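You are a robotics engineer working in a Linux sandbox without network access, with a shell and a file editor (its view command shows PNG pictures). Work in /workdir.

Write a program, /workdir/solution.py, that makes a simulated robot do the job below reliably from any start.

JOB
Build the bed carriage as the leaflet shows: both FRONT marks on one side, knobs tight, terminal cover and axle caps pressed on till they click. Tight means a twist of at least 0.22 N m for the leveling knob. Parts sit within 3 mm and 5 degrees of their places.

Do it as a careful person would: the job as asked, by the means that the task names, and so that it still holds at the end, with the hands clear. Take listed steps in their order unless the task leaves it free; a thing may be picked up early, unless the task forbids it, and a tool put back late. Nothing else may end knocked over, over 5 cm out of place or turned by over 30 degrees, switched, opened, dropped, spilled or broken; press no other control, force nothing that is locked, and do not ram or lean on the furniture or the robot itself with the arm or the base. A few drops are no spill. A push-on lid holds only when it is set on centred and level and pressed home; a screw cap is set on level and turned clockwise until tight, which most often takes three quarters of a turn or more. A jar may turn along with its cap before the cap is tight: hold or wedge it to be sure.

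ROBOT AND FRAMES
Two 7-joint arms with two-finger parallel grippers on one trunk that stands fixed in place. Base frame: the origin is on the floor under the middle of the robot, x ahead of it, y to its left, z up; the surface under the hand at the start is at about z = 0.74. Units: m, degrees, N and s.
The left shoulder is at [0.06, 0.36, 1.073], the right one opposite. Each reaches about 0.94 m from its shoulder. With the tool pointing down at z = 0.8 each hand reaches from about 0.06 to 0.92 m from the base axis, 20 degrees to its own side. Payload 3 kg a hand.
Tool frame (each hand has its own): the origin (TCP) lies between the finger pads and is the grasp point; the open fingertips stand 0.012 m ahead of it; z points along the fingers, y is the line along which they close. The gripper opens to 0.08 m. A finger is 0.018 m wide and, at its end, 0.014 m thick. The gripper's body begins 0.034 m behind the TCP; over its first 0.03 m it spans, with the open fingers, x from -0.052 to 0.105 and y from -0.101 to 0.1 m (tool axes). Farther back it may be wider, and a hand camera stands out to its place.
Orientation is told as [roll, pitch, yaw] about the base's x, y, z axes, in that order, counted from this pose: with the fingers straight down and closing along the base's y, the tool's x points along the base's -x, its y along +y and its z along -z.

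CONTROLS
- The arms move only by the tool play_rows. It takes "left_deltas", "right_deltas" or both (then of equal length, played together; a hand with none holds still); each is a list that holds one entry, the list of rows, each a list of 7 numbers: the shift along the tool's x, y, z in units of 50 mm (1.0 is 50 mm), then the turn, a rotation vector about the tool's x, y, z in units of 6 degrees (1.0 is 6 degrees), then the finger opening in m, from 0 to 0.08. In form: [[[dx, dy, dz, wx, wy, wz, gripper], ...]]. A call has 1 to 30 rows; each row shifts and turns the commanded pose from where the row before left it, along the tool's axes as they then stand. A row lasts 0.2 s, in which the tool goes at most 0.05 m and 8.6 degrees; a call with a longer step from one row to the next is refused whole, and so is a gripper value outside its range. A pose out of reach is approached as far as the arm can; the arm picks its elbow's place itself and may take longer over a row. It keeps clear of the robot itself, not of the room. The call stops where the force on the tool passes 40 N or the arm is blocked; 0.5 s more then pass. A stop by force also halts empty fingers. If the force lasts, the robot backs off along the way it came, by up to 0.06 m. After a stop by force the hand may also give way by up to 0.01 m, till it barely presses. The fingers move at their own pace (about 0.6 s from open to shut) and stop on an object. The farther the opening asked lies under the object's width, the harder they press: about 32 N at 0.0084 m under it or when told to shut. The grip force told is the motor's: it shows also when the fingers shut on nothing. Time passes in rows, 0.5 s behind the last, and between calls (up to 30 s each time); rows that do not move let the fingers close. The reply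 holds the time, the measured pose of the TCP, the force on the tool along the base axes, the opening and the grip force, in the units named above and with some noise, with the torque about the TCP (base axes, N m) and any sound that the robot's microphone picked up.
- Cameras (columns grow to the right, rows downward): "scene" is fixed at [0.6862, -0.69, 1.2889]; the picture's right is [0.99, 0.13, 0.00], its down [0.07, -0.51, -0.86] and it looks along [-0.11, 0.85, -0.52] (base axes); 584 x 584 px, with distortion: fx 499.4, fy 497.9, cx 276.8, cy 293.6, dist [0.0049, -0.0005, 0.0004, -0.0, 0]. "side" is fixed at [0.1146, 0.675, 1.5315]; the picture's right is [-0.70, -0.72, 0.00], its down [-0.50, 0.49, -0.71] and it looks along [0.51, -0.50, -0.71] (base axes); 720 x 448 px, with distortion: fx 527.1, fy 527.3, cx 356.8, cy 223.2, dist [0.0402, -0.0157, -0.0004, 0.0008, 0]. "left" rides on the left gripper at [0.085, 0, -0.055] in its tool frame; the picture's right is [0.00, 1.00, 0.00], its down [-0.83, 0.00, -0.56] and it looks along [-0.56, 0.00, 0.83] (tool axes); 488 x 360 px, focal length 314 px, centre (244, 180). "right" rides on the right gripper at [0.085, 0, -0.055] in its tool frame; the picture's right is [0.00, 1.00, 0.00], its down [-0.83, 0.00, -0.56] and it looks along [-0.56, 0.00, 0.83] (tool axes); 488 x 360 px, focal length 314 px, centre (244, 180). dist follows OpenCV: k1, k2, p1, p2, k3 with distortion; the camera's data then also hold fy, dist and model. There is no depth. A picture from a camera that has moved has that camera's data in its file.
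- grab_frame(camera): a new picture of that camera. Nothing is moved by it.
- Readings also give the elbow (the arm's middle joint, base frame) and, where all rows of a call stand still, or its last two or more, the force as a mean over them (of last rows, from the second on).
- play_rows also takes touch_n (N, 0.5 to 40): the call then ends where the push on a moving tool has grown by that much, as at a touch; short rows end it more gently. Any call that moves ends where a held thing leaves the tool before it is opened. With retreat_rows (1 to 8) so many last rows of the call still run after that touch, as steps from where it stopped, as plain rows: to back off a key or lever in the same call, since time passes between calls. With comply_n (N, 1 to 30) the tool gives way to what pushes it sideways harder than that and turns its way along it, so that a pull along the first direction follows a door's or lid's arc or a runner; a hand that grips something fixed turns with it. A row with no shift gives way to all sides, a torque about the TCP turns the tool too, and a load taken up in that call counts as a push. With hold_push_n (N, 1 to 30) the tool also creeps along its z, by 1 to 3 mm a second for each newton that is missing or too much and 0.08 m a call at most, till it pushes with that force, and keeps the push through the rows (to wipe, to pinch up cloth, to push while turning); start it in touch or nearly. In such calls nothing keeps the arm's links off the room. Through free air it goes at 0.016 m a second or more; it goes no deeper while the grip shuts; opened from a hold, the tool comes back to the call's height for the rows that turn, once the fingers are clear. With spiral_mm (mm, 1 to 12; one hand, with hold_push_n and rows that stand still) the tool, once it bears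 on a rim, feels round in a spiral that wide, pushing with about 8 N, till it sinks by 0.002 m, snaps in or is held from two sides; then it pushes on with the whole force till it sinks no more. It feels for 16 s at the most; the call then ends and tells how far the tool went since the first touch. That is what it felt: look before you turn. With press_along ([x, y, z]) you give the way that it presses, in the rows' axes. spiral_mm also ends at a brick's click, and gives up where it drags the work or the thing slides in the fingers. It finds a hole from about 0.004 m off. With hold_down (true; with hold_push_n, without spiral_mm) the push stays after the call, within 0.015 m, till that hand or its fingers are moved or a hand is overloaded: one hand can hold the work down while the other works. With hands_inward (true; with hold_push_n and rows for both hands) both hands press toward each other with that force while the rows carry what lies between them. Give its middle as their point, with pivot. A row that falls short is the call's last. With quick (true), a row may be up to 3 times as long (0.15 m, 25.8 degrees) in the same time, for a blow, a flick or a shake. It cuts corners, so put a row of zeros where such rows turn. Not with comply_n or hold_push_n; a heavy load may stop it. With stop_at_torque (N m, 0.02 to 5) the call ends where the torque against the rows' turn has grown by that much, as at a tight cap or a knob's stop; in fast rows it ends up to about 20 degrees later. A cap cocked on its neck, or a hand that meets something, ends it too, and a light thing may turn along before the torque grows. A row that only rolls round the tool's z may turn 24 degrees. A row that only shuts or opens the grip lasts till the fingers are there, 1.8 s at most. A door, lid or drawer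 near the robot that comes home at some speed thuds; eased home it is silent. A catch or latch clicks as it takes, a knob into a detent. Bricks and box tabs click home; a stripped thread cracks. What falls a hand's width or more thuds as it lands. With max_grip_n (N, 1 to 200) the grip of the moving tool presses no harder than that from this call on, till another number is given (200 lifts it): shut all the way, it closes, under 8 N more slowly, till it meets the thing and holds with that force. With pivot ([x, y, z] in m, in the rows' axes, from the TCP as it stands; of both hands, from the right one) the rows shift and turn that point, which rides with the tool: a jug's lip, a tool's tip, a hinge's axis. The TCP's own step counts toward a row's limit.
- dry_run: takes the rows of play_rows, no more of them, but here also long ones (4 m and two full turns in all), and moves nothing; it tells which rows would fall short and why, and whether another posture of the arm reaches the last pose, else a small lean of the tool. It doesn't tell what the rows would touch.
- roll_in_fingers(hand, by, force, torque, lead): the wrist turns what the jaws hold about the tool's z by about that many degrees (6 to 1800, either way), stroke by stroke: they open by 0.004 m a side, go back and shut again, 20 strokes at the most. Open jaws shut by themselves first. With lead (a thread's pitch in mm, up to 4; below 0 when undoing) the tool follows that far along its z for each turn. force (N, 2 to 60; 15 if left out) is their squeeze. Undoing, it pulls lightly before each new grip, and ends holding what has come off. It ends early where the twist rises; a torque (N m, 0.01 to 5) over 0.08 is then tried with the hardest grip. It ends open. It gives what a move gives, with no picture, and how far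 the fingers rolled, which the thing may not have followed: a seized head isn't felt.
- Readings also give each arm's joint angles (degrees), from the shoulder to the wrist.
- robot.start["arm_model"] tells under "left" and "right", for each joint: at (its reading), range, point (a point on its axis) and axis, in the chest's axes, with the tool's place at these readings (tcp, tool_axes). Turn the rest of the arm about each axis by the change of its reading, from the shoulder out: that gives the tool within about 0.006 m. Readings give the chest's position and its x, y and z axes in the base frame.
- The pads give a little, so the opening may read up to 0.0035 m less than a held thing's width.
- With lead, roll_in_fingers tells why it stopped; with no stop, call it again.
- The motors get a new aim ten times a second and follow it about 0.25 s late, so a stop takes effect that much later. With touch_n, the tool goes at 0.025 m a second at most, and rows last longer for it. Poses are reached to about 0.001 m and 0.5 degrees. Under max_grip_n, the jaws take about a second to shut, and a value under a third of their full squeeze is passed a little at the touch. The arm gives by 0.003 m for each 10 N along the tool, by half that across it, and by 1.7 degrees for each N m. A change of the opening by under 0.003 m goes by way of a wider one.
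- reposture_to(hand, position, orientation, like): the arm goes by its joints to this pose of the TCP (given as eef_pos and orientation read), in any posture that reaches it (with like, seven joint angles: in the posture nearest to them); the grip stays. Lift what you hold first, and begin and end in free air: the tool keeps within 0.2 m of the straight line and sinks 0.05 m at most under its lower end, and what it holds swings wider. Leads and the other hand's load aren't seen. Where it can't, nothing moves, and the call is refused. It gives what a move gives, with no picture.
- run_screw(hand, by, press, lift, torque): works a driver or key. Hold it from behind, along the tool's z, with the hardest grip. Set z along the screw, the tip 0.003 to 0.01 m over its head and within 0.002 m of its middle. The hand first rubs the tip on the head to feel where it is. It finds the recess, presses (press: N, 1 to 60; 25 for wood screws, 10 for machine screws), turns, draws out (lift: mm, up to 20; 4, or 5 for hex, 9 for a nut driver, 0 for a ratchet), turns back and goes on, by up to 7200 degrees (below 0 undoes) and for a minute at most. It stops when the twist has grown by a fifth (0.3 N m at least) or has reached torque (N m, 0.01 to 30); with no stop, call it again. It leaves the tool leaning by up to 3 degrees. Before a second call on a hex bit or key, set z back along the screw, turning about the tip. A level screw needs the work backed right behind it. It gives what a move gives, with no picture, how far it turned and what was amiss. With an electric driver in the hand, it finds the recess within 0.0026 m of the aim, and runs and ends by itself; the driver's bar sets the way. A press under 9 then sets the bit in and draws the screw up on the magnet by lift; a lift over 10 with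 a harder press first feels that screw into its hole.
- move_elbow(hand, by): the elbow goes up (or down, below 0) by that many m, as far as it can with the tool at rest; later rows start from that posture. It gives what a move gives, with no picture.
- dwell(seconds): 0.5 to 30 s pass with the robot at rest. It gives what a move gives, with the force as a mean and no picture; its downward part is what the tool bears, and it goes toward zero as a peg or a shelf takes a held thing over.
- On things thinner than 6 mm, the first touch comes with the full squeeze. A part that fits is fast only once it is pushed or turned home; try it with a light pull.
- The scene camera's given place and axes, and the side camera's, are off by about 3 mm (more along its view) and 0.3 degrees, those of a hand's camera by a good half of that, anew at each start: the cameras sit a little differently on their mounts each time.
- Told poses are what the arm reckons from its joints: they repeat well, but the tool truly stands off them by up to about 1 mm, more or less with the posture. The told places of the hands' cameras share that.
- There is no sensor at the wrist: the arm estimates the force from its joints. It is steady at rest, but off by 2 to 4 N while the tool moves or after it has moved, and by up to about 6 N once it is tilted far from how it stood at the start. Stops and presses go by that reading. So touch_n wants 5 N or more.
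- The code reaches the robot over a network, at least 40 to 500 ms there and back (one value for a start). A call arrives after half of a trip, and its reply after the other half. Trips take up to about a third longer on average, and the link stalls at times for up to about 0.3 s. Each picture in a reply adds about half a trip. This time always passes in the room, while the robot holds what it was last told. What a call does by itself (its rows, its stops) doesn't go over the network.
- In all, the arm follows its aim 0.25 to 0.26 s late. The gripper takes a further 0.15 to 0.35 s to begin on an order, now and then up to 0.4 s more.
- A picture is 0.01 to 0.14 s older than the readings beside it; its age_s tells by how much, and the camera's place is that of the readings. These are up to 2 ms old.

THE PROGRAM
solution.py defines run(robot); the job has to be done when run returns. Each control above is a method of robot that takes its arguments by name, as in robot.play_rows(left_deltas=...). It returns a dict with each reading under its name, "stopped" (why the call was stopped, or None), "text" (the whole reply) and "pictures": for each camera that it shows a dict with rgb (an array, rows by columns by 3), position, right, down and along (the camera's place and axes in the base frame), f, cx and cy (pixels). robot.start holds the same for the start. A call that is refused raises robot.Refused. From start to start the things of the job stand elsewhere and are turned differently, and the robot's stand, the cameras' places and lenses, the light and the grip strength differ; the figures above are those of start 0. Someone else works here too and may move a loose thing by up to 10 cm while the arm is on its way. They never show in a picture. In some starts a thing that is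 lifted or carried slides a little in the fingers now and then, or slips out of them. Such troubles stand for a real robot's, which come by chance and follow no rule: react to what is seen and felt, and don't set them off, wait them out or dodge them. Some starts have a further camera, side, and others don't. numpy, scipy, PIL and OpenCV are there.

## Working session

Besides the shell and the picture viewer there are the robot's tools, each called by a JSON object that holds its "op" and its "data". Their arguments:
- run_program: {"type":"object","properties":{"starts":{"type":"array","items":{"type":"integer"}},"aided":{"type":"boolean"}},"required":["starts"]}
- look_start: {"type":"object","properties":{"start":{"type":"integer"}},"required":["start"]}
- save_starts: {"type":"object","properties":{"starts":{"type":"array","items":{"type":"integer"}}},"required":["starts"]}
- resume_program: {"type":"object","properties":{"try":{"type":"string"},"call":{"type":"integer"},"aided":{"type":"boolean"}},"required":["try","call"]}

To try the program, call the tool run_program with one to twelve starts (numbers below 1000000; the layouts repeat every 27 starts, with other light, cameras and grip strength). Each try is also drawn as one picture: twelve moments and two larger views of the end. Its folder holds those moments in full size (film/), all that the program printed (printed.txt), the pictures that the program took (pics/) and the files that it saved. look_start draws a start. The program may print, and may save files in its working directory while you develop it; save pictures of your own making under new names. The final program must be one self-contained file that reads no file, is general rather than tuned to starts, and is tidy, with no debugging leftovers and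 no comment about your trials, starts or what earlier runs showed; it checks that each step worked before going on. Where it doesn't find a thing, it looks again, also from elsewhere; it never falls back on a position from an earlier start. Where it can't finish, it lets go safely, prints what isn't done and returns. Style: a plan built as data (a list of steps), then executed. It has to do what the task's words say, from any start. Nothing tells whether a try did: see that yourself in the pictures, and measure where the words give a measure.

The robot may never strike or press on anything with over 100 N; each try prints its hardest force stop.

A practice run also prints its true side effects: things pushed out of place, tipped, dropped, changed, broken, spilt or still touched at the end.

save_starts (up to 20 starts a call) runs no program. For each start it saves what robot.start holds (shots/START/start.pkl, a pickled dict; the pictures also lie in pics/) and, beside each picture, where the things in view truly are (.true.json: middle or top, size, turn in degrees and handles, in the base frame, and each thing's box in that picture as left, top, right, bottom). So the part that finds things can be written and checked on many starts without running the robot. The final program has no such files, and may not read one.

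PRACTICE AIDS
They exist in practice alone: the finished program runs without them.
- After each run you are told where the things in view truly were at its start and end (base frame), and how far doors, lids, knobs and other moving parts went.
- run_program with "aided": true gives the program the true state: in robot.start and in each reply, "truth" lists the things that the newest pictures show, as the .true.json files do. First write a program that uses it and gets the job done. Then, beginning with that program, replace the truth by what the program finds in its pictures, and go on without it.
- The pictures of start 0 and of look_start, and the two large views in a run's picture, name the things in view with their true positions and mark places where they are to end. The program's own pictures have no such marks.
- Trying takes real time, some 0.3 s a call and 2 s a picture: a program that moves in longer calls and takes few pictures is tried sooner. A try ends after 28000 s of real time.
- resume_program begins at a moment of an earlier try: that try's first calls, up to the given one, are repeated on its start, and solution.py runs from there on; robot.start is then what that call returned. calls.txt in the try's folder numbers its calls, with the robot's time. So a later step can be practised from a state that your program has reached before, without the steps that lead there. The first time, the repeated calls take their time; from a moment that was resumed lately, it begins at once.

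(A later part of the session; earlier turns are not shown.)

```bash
    def measure_load(self, hand, view):
        """Where the held part now is, from its outline between the fingers."""
        kind, expected = hand.load.kind, hand.pose * hand.load.pose
        if kind is PLATE:
            pose, share = fit_plate([view], expected, (5, 1.5, 1.5, 1, 1.5, 1.5), (14, 8, 4, 2))
        else:
            view.opening, opening = None, view.opening
            pose, share = fit([(view, view.field(kind))], outline_of(kind), expected, (3, 3, 0, 0, 0, 0), (9, 4, 2))
            view.opening = opening
        if share > 0.4:
            hand.load.pose = hand.pose.inverse() * pose
        return hand.pose * hand.load.pose

    def put_on(self, step, transfer):
        """Takes the held part over its seat, lines the two up, and feels it home."""
        hand, kind = transfer.hand, step.kind
        over = kind.entry + 9 * MM
        self.travel(hand, transfer.end.shifted(over * UP))
        for spiral in (4, 6, 6):
            view = hand.look()
            seat, part = self.bench.seat(step, self.locate_bed(view)), self.measure_load(hand, view)
            if kind.symmetry:
                seat = max((seat.turned(yaw) for yaw in range(0, 360, kind.symmetry)),
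                           key=lambda pose: pose.axes[:, 0] @ part.axes[:, 0])
            goal = Pose(seat.at, seat.axes if kind is PLATE else part.axes) * hand.load.pose.inverse()
            if kind is not PLATE:
                goal = Pose(goal.at, hand.aim.axes)
            hand.heard_click = False
            hand.feel([goal.shifted((over - 3 * MM) * UP), goal.shifted(-1 * MM * UP)], 5, 2.5 * MM)
            if not hand.heard_click and (kind.clicks or hand.pose.at[2] > goal.at[2] + 1.5 * MM):
                hand.press(10, spiral_mm=spiral)
            if hand.heard_click or hand.pose.at[2] < goal.at[2] + min(kind.entry / 2, 4 * MM):
                return hand.pose * hand.load.pose
            hand.move(hand.rows([goal.shifted(over * UP)], pace=0.01))
        raise Setback(f'the {kind.name} did not go on')

    def set_down(self, hand, end):
        """Lowers the held part until it stands, at about this pose of the tool, and lets go."""
        self.travel(hand, end.shifted(0.015 * UP))
        hand.feel([end.shifted(-3 * MM * UP)], 6, 2.5 * MM)
        kind, pose = hand.load.kind, hand.pose * hand.load.pose
        hand.set_fingers(hand.opening + 9 * MM)
        self.bench.loose.append(Thing(kind, pose, distance=1))

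    def tighten(self, step, knob):
        """Runs a knob down its stud stroke by stroke, until the wrist feels it tight."""
        knob = knob.at_height(self.bench.seat(step).at[2] - THREAD)
        obstacles = self.bench.obstacles()
        plans = [(hand, *plan_strokes(hand, knob, obstacles)) for hand in self.hands]
        hand, start, sweep = max(plans, key=lambda plan: min(plan[2], 60) + (plan[0] is self.hand))
        if sweep < 20:
            raise Setback('no hand has room to turn the knob')
        wide, upright = KNOB.size[0] + 10 * MM, start.axes[2, 2] < -0.999
        axis = np.array([0, 0, 1.0]) if upright else -UP @ start.axes

        def rolls(degrees, gap, rate):
            count = int(np.ceil(abs(degrees) / rate))
            return [[0, 0, 0, *axis * degrees / count / 6, gap]] * count

        def strokes(count, sweep, rate, torque):
            hand.move(hand.rows([start], wide))
            rows = [[0] * 7] + rolls(sweep, 0, rate) + [[0] * 6 + [wide]] + rolls(-sweep, wide, 24 if upright else 16)
            stopped = hand.play(rows * min(count, max(1, 30 // len(rows))), stop_at_torque=torque, max_grip_n=32,
                                **({} if upright else {'quick': True}))
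            if stopped:
                hand.set_fingers(wide)
            return stopped, sweep * min(count, max(1, 30 // len(rows)))

        if hand is self.hand and upright and hand.aim.axes[2, 2] < -0.999:
            hand.move(hand.rows([hand.aim.at_height(start.at[2])], wide))
        else:
            self.travel(self.use(hand), start, wide)
        turned = 0
        while turned < 3300:
            stopped, by = strokes(9, sweep, 24 if upright else 16, 0.25)
            turned += by
            if stopped and strokes(1, min(sweep, 45), 3, 0.34)[0]:
                return
        raise Setback('the knob did not get tight')

    # ---- the steps

    def arrange(self, step):
        """A transfer of some part to its seat; where there is none, things are first moved to make one."""
        bench, seat = self.bench, self.bench.seat(step)
        for round_ in range(4):
            things = [thing for thing in bench.parts(step.kind) if thing.clear]
            transfer = plan_transfer(bench, self.hands, things, seat, self.hand)
            if transfer:
                return transfer
            if any(self.relay(thing, seat) for thing in things):
                continue
            if round_ % 2 == 0 or not any(self.relay(plate) for plate in bench.parts(PLATE)):
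                self.take_stock(self.sweep(0.17 - 0.02 * round_))
        raise Setback(f'no {step.kind.name} was found that can be taken')

    def relay(self, thing, seat=None):
        """Moves a thing to a free place, from which it can be taken to the seat if one is given."""
        bench = self.bench
        for place in bench.free_places(thing, thing.pose.at if seat is None else (thing.pose.at + seat.at) / 2 - (0.15, 0, 0)):
            if seat is None and apart(place.at, thing.pose.at) < 0.04:
                continue
            transfer = plan_transfer(bench, self.hands, [thing], place, self.hand)
            if transfer is None:
                continue
            thing.pose, before = place, thing.pose
            onward = seat is None or plan_transfer(bench, self.hands, [thing], seat)
            thing.pose = before
            if onward:
                transfer = self.pick(transfer, place)
                self.set_down(transfer.hand, transfer.end)
                return True
        return False

    def fit_part(self, step):
        bench = self.bench
        transfer = self.pick(self.arrange(step), bench.seat(step))
        hand = transfer.hand
        pose = self.put_on(step, transfer)
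        hand.set_fingers(transfer.grip.width + 8 * MM)
        if step.tighten:
            self.tighten(step, pose)
        self.travel(self.hand, self.hand.aim.at_height(CRUISE + 0.02))
        if not self.is_seated(step, self.hand.look()):
            raise Setback(f'the {step.kind.name} is not seen in its place')
        bench.fitted[step] = Thing(step.kind, bench.seat(step).shifted(-THREAD * step.tighten * UP))

    def recover(self):
        """Gets the working hand empty and clear."""
        hand = self.hand
        hand.aim = hand.pose
        if hand.load:
            self.travel(hand, hand.aim.at_height(CRUISE + 0.02))
            thing = Thing(hand.load.kind, hand.pose * hand.load.pose)
            for place in self.bench.free_places(thing, self.bench.bed.at - (0.15, 0, 0)):
                end = Pose(place.at, thing.pose.axes) * hand.load.pose.inverse()
                if hand.reaches(end):
                    self.set_down(hand, end)
                    break
        hand.set_fingers(min(hand.opening + 8 * MM, 0.08))
        self.travel(hand, hand.aim.at_height(CRUISE + 0.02))

    def carry_out(self, step):
        for _ in range(4):
            try:
                self.fit_part(step)
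                return
            except Setback as setback:
                print(f'{step}: {setback}')
                self.recover()
                self.take_stock(self.sweep())
        raise Setback(f'{step} failed each time')

    def withdraw(self):
        for hand in sorted(self.hands, key=lambda hand: hand is not self.hand):
            self.travel(hand, hand.rest, 0.08)


def run(robot):
    builder, todo = Builder(robot), list(PLAN)
    try:
        builder.find_bench()
        while todo:
            builder.carry_out(todo[0])
            print(f'done: {todo.pop(0)}')
    except (Setback, robot.Refused) as setback:
        print(f'stopped, because {setback}; not done: ' + '; '.join(map(str, todo)))
    builder.withdraw()
E
cat > dev/hooks.py <<'E'

# ================= development hooks (not part of the final program)
import pickle as _pk, time as _time, traceback as _tb
np.set_printoptions(precision=1, suppress=True, linewidth=220)
_S = {'t': 0, 'n': 0, 'truth': {}, 'call': 0}
def _log(*a): print(f"[{_S['t']:.0f} c{_S['call']}]", *a)
def _truth(kind, at):
    T = [t for t in _S.get('last', []) if t['name'] == kind.name]
    if not T: return None
    return min(T, key=lambda t: np.linalg.norm(np.array(t['centre']) - at))
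def _err(kind, pose):
    c = pose([0, 0, 0.0145 if kind is PLATE else kind.size[2] / 2]); t = _truth(kind, c)
    return '' if t is None else f"err {(c - t['centre']) * 1e3} tilt {t['tilt']} yaw {t['yaw']} foot {t['foot_top_z'][0]}"
class _Robot:
    def __init__(s, r): s.r, s.start, s.Refused = r, r.start, r.Refused
    def __getattr__(s, n):
        f = getattr(s.r, n)
        def g(**k):
            r = f(**k); _S['call'] += 1; _S['t'] = r.get('t', _S['t'])
            if n == 'grab_frame':
                _S['last'] = r.get('truth', []); _S['reply'] = r
                for t in _S['last']:
                    if not any(u['name'] == t['name'] and np.linalg.norm(np.array(u['centre']) - t['centre']) < .004 for u in _S['truth'].values()):
                        _S['truth'][len(_S['truth'])] = t
                        if _S['call'] > 16 and t['foot_top_z'][0] < .752 or t['tilt'] > 15: _log('   TRUTH new', t['name'], t['centre'], 'tilt', t['tilt'])
            elif n == 'play_rows':
                h = 'left' if 'left_deltas' in k else 'right'
                x = [l for l in r['text'].split('\n') if not l.startswith(('t:', 'left_', 'right_', 'chest', 'left joints', 'right joints', 'stops so'))]
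                x = [l.replace("the force on the tool changed by as much as was asked; the commanded pose now lies on the row's line, as far along as the tool got", 'TOUCH').replace('the commanded pose is now the measured one', 'SYNC').replace('stopped in ', '').replace(f' ({h} hand)', '').replace(f'the {h} tool went since the first touch', 'went').replace('it sank and bears again, or is held from two sides', 'SANK') for l in x]
                o = {a: b for a, b in k.items() if a in ('touch_n', 'hold_push_n', 'stop_at_torque')}
                if x or o: _log('    ', h[0], len(k[h + '_deltas'][0]), o, np.array(r[h + '_eef_pos']) * 1e3, r[h + '_orientation'], 'F', r[h + '_ft_force'], 'o', r[h + '_opening'], x or '')
            return r
        return g
def _wrap(cls, name, after=None, before=None):
    f = getattr(cls, name)
    def g(*a, **k):
        b = before and before(*a, **k); r = f(*a, **k)
        if after: after(r, b, *a, **k)
        return r
    setattr(cls, name, g)
def _yaw(p): return round(float(np.degrees(np.arctan2(p.axes[1, 0], p.axes[0, 0]))), 2)
def _looked(v, b, h):
    ld = h.load and (h.load.kind.name, h.load.pose.at, h.load.pose.axes)
    _pk.dump(dict(pictures=_S['reply']['pictures'], truth=_S['last'], mount=h.mount, gain=h.gain, opening=h.opening, pose=(h.pose.at, h.pose.axes), load=ld), open(f"v{_S['call']:03d}.pkl", 'wb'))
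_wrap(Hand, 'look', _looked)
def _moved(r, b, h, rows):
    e = (h.pose.at - h.aim.at) * 1e3; a = np.degrees(Rotation.from_matrix(h.pose.axes.T @ h.aim.axes).magnitude())
    if np.linalg.norm(e) > 1.6 or a > 1: _log('   OFF AIM', h.side, e, round(a, 1), h.aim.at * 1e3, h.angles(h.aim), round(h.stretch(h.aim), 3))
_wrap(Hand, 'move', _moved)
def _stock(r, b, s, v):
    _log('stock', ' | '.join(f"{k.name.split()[1]} " + ' '.join(f"({t.pose.at[0]*1e3:.0f},{t.pose.at[1]*1e3:.0f}{'' if t.clear else '?'})" for t in s.bench.parts(k)) for k in (PLATE,) + SMALL_KINDS))
_wrap(Builder, 'take_stock', _stock)
def _bench(r, b, s):
    B = s.bench; F = B.leaflet[B.leaflet[:, 2] < .745]
    _log('bed', B.bed.at * 1e3, _yaw(B.bed), 'stand', B.stand and ((B.stand.at - B.bed.at) * 1e3, _yaw(B.stand)), 'leaflet', len(F) and ((F[0] - B.bed.at) * 1e3, (F[-1] - B.bed.at) * 1e3), 'mounts', [h.mount * 1e3 for h in s.hands])
_wrap(Builder, 'find_bench', _bench)
def _picked(t, b, s, t0, place):
    h = t.hand
    _log('  picked', t.thing.kind.name, h.side, f'lean {t.grip.lean} shift {t.grip.shift*1e3:.0f} tip {t.grip.tip*1e3:.0f} yaw {h.angles(t.start)[2]:.0f}>{h.angles(t.end)[2]:.0f} cost {t.cost:.1f}', t.thing.pose.at * 1e3, _err(t.thing.kind, t.thing.pose), 'o', h.opening)
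_wrap(Builder, 'pick', _picked)
_fit0 = fit
def fit(*a, **k):
    r = _fit0(*a, **k); _S['share'] = round(float(r[1]), 2); _S['fit'] = r[0]; return r
_wrap(Builder, 'locate_bed', lambda r, b, s, v: _log('  bed local', (r.at - s.bench.bed.at) * 1e3, _yaw(r), _S['share']))
_wrap(Builder, 'measure_load', lambda r, b, s, h, v: _log('  load moved', (r.at - b.at) * 1e3, np.degrees(Rotation.from_matrix(r.axes @ b.axes.T).as_rotvec()), _S['share'], _err(h.load.kind, r)), lambda s, h, v: h.pose * h.load.pose)
_wrap(Builder, 'is_seated', lambda r, b, s, step, v: _log('  seated', r, (_S['fit'].at - s.bench.seat(step).at) * 1e3, _S['share'], _err(step.kind, s.bench.seat(step))))
_wrap(Builder, 'put_on', lambda r, b, s, step, t: _log('  on at', (r.at - s.bench.seat(step).at) * 1e3, 'click', t.hand.heard_click))
_run0 = run
def run(robot):
    t0 = _time.time()
    try: _run0(_Robot(robot))
    except Exception: _tb.print_exc(file=__import__('sys').stdout)
    _log('wall', round(_time.time() - t0))
E
cat > build.sh <<'E'
#!/bin/bash
# build.sh [dev [extra.py]]
cd /workdir; cat src/a_base.py src/b_vision.py src/c_world.py src/d_hand.py src/e_job.py > main.py
cp main.py solution.py
if [ "$1" = dev ]; then cat dev/hooks.py $2 >> solution.py; fi
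python3 -m py_compile solution.py && wc -l main.py
E
chmod +x build.sh; python3 - <<'E'
s=open('/workdir/src/e_job.py').read()
s=s.replace("mirrored(patch(57, 63, 22, 40, 0, 1))[-2 * 133:])","\n                                  np.vstack([patch(-63, -57, y, y + 18, 0, 1) for y in (22, -40)]))").replace("270), \n","270),\n")
open('/workdir/src/e_job.py','w').write(s)
E
./build.sh dev
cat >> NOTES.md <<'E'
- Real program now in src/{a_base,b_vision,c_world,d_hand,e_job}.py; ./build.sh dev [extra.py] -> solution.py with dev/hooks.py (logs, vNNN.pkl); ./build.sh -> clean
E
cat > tmp/plan1.py <<'E'
import sys,time,pickle,glob,json
exec(open('main.py').read())
np.set_printoptions(precision=0,suppress=True,linewidth=200)
class R: pass
for s in (map(int,sys.argv[1:]) if len(sys.argv)>1 else range(27)):
    r=R(); r.start=pickle.load(open(f'shots/{s}/start.pkl','rb')); B=Builder(r)
    b=spot_bed([View(p,opening=.08 if k in('left','right') else None) for k,p in r.start['pictures'].items()])
    b.at[:2]=np.round((b.at[:2]-.01)/.05)*.05+.01
    B.bench=be=Bench(b); be.stand=Pose(b.at+[.014,.253,-.013])
    T={tuple(t['centre']):t for f in glob.glob(f'shots/{s}/pics/*.true.json') for t in json.load(open(f))['things']}
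    for t in T.values():
        k=[k for k in SMALL_KINDS+(PLATE,) if k.name==t['name']][0]
        be.loose.append(Thing(k,Pose([*t['centre'][:2],t['centre'][2]-.0145 if k is PLATE else .74],turn('z',t['yaw']+90) if k.symmetry else np.eye(3))))
    be.ground=np.vstack([be.bed(NEST),be.stand(STAND)]+[t.points() for t in be.loose])
    for h in B.hands: h.aim=h.rest
    out=[];t0=time.time()
    def pick(tr,place): be.loose.remove(tr.thing); B.hand=tr.hand; out.append(f'{{{tr.thing.kind.name.split()[1][:2]} {tr.hand.side[0]}{tr.grip.lean}'); B.pl=Thing(tr.thing.kind,place); return tr
    def sd(h,e): be.loose.append(B.pl); out.append(f'>{(B.pl.pose.at-b.at)*1e3}}}')
    B.pick=pick;B.set_down=sd;B.take_stock=lambda v:None;B.sweep=lambda *a:None
    for st in PLAN:
        try:
            tr=B.arrange(st); be.loose.remove(tr.thing); B.hand=tr.hand
            x=f"{st.kind.name.split()[1][:2]}:{tr.hand.side[0]}"+(f"{tr.grip.lean}" if tr.grip.lean else '')+(f"s{tr.grip.shift*1e3:.0f}" if tr.grip.shift else '')
            if st.tighten:
                x+='('+','.join(str(plan_strokes(h,be.seat(st).shifted(-THREAD*UP),be.obstacles())[1]) for h in B.hands)+')'
            out.append(x)
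        except Setback as e: out.append(f'FAIL[{st}]')
        be.fitted[st]=Thing(st.kind,be.seat(st).shifted(-THREAD*st.tighten*UP))
    print(s,' '.join(out),round(time.time()-t0))
E
python3 tmp/plan1.py
```

```text
1101 main.py
0 co:l sp:l sp:l sp:l {pl l0 >[ 14. 253.   5.]} sp:l pl:l kn:l(285,65) kn:l(285,285) kn:l(285,285) kn:l(285,285) wh:l wh:r wh:l-10 ca:l ca:l ca:r 3
1 co:r sp:r sp:r sp:r sp:l pl:ls-24 kn:l(285,285) kn:r(150,285) kn:r(285,285) kn:r(285,285) wh:r wh:r wh:r ca:r ca:r ca:r 4
2 co:l sp:l sp:l sp:l sp:l-10 pl:ls12 kn:l(285,285) kn:l(285,285) kn:r(285,285) kn:r(285,285) wh:r wh:r wh:r ca:r ca:r ca:r-10 4
3 co:r-10 sp:r-15 {sp l0 >[-175.  185.  -13.]} sp:r sp:l-10 {pl l0 >[ 14. 253.   5.]} FAIL[silicone spacer at (-62, 68)] pl:l-15s-12 kn:r-15(55,80) kn:r(0,285) kn:r(90,285) kn:r(285,285) wh:r wh:rs-4 wh:r-15 ca:r ca:r ca:r 34
4 co:l sp:l sp:l-10 sp:l sp:l-15 pl:l kn:l(285,55) kn:l-10(150,285) kn:r(285,285) kn:r(285,285) wh:l wh:r wh:r-15 ca:r-10 ca:r-10 ca:r25s4 5
5 co:l sp:l sp:l sp:l sp:l pl:l20s24 kn:l(285,85) kn:l(285,285) kn:l(285,285) kn:r(285,285) wh:r wh:r wh:l ca:l ca:r ca:r 3
6 co:r sp:r sp:r sp:l sp:l pl:l kn:r(130,285) kn:r(30,285) kn:r(285,285) kn:r(285,285) wh:r wh:r wh:r ca:r ca:r-10 ca:r-10 4
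7 co:l sp:l sp:l sp:l {pl l0 >[ 14. 253.   5.]} sp:l pl:l kn:l(285,285) kn:l(285,285) kn:r(285,285) kn:r(285,285) wh:r wh:r wh:r ca:r ca:r ca:r 5
8 co:l-10 sp:l sp:l sp:l sp:l pl:ls-24 kn:l(285,85) kn:l(285,285) kn:r(285,285) kn:r(285,285) wh:r wh:r wh:r-15 ca:r ca:r ca:r 3
9 co:l30s4 sp:l-15 sp:r-10 sp:r sp:l pl:l-10 kn:l-15(75,60) kn:r-10(0,150) kn:r(285,285) kn:r(285,285) wh:r-10 wh:r wh:r-10 ca:r-10 ca:r-15 ca:r30 5
10 co:l sp:l sp:l-10 sp:l sp:l pl:l kn:l(285,55) kn:l-10(150,285) kn:l(285,285) kn:r(285,285) wh:r-10 wh:r wh:r ca:l ca:r-10 FAIL[axle cap at (-27, 20)] 31
11 co:l sp:l sp:l sp:l sp:l pl:l20 kn:l(285,0) kn:l(285,90) kn:l(285,285) kn:r-10(285,105) wh:r-15 wh:r wh:r30s4 ca:r-15 ca:r-10 FAIL[axle cap at (-27, 20)] 30
12 FAIL[terminal cover at (69, 0)] sp:l30 sp:r35 sp:l-10 sp:l {pl l0 >[ 14. 253.   5.]} pl:l-15 kn:l30(45,0) kn:r30(0,50) kn:r(140,285) kn:r-10(285,100) wh:l-15s-4 wh:r-15 wh:r-10 ca:r30 ca:r-15 ca:r-15 5
13 co:l sp:l sp:l-10 sp:l sp:l pl:l kn:l(285,55) kn:l-10(150,285) kn:l(285,285) kn:r(285,285) wh:r-10 wh:r wh:r ca:r-10 ca:r ca:r 4
14 co:l sp:l sp:l sp:l sp:l pl:ls-24 kn:l(285,100) kn:l(285,285) kn:l(285,285) kn:l(285,285) wh:l wh:r wh:r ca:r ca:r ca:r-10 3
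15 co:l-15 sp:l-10 sp:r-15 sp:l sp:l pl:ls12 kn:l-10(105,0) kn:r-15(70,75) kn:r(285,285) kn:r-10(285,150) wh:l wh:r-10 wh:r-10 ca:r25 ca:r-10 ca:r-15 5
16 co:l25 sp:l-10 sp:r-15 sp:r sp:l pl:l kn:l-10(110,30) kn:r-10(45,90) kn:r(285,285) kn:r(285,285) wh:r-15 wh:r wh:r ca:r-15 ca:r-15 FAIL[axle cap at (-27, 20)] 27
17 co:l sp:l sp:l sp:l sp:l pl:l kn:l(285,65) kn:l(285,285) kn:l(285,285) kn:l(285,285) wh:l wh:r wh:ls-4 ca:l ca:r ca:r 3
18 co:l sp:l sp:l sp:l sp:l pl:l kn:l(285,85) kn:l(285,285) kn:l(285,285) kn:l(285,285) wh:l wh:r wh:r ca:r ca:r ca:r 3
19 co:l sp:l sp:l {pl l0 >[ 14. 253.   5.]} sp:l sp:l pl:l kn:l(285,285) kn:r(285,285) kn:r(285,285) kn:r(285,285) wh:r wh:r wh:r ca:r ca:r ca:r 10
20 {co l0 >[-175.  -10.  -13.]} co:l25 sp:l-10 sp:l35 sp:l sp:l-10 pl:l kn:l-10(110,30) kn:r-10(45,90) kn:r(285,285) kn:r(285,285) wh:l-10 wh:r wh:r ca:r-15 ca:r ca:r-10 5
21 {pl l0 >[ 14. 273.   5.]} co:l-10 sp:l sp:r sp:l sp:l25 pl:l kn:l(285,65) kn:r(85,285) kn:r(285,285) kn:r(285,285) wh:r wh:r wh:r-10 ca:r ca:r ca:r25 7
22 co:l sp:l sp:l sp:l sp:l pl:l kn:l(285,285) kn:r(285,285) kn:r(285,285) kn:r(285,285) wh:r wh:r wh:r ca:r ca:r ca:r 3
23 co:l sp:l sp:l sp:l {pl l0 >[ 14. 253.   5.]} sp:l pl:l kn:l(285,285) kn:l(285,285) kn:l(285,285) kn:r(285,285) wh:r wh:r wh:l ca:r ca:r ca:r 3
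24 co:r sp:r sp:r sp:r sp:l pl:ls12 kn:r(285,285) kn:r(75,285) kn:r(285,285) kn:r(285,285) wh:r wh:r wh:r ca:r ca:r ca:r 5
25 co:r sp:r sp:r sp:r sp:r pl:l kn:r(285,285) kn:r(150,285) kn:r(285,285) kn:r(285,285) wh:r wh:r wh:r ca:r ca:r ca:r 4
26 co:r-10 sp:l30 {sp l0 >[-145.  125.  -13.]} sp:r sp:l-15 {pl l0 >[ 14. 253.   5.]} sp:l pl:l-15s-12 kn:r-15(55,80) kn:r(0,285) kn:r(90,285) kn:r(285,285) wh:r wh:r wh:r30 ca:r-10 ca:r-10 FAIL[axle cap at (-27, 20)] 29
```

```bash
cd /workdir && cat build.sh && wc -l src/* dev/*
```

```text
#!/bin/bash
# build.sh [dev [extra.py]]
cd /workdir; cat src/a_base.py src/b_vision.py src/c_world.py src/d_hand.py src/e_job.py > main.py
cp main.py solution.py
if [ "$1" = dev ]; then cat dev/hooks.py $2 >> solution.py; fi
python3 -m py_compile solution.py && wc -l main.py
  148 src/a_base.py
  302 src/b_vision.py
  103 src/c_world.py
  242 src/d_hand.py
  306 src/e_job.py
   33 dev/base0.py
   52 dev/base1.py
   73 dev/hooks.py
   19 dev/mont.py
   14 dev/util.py
 1292 total
```

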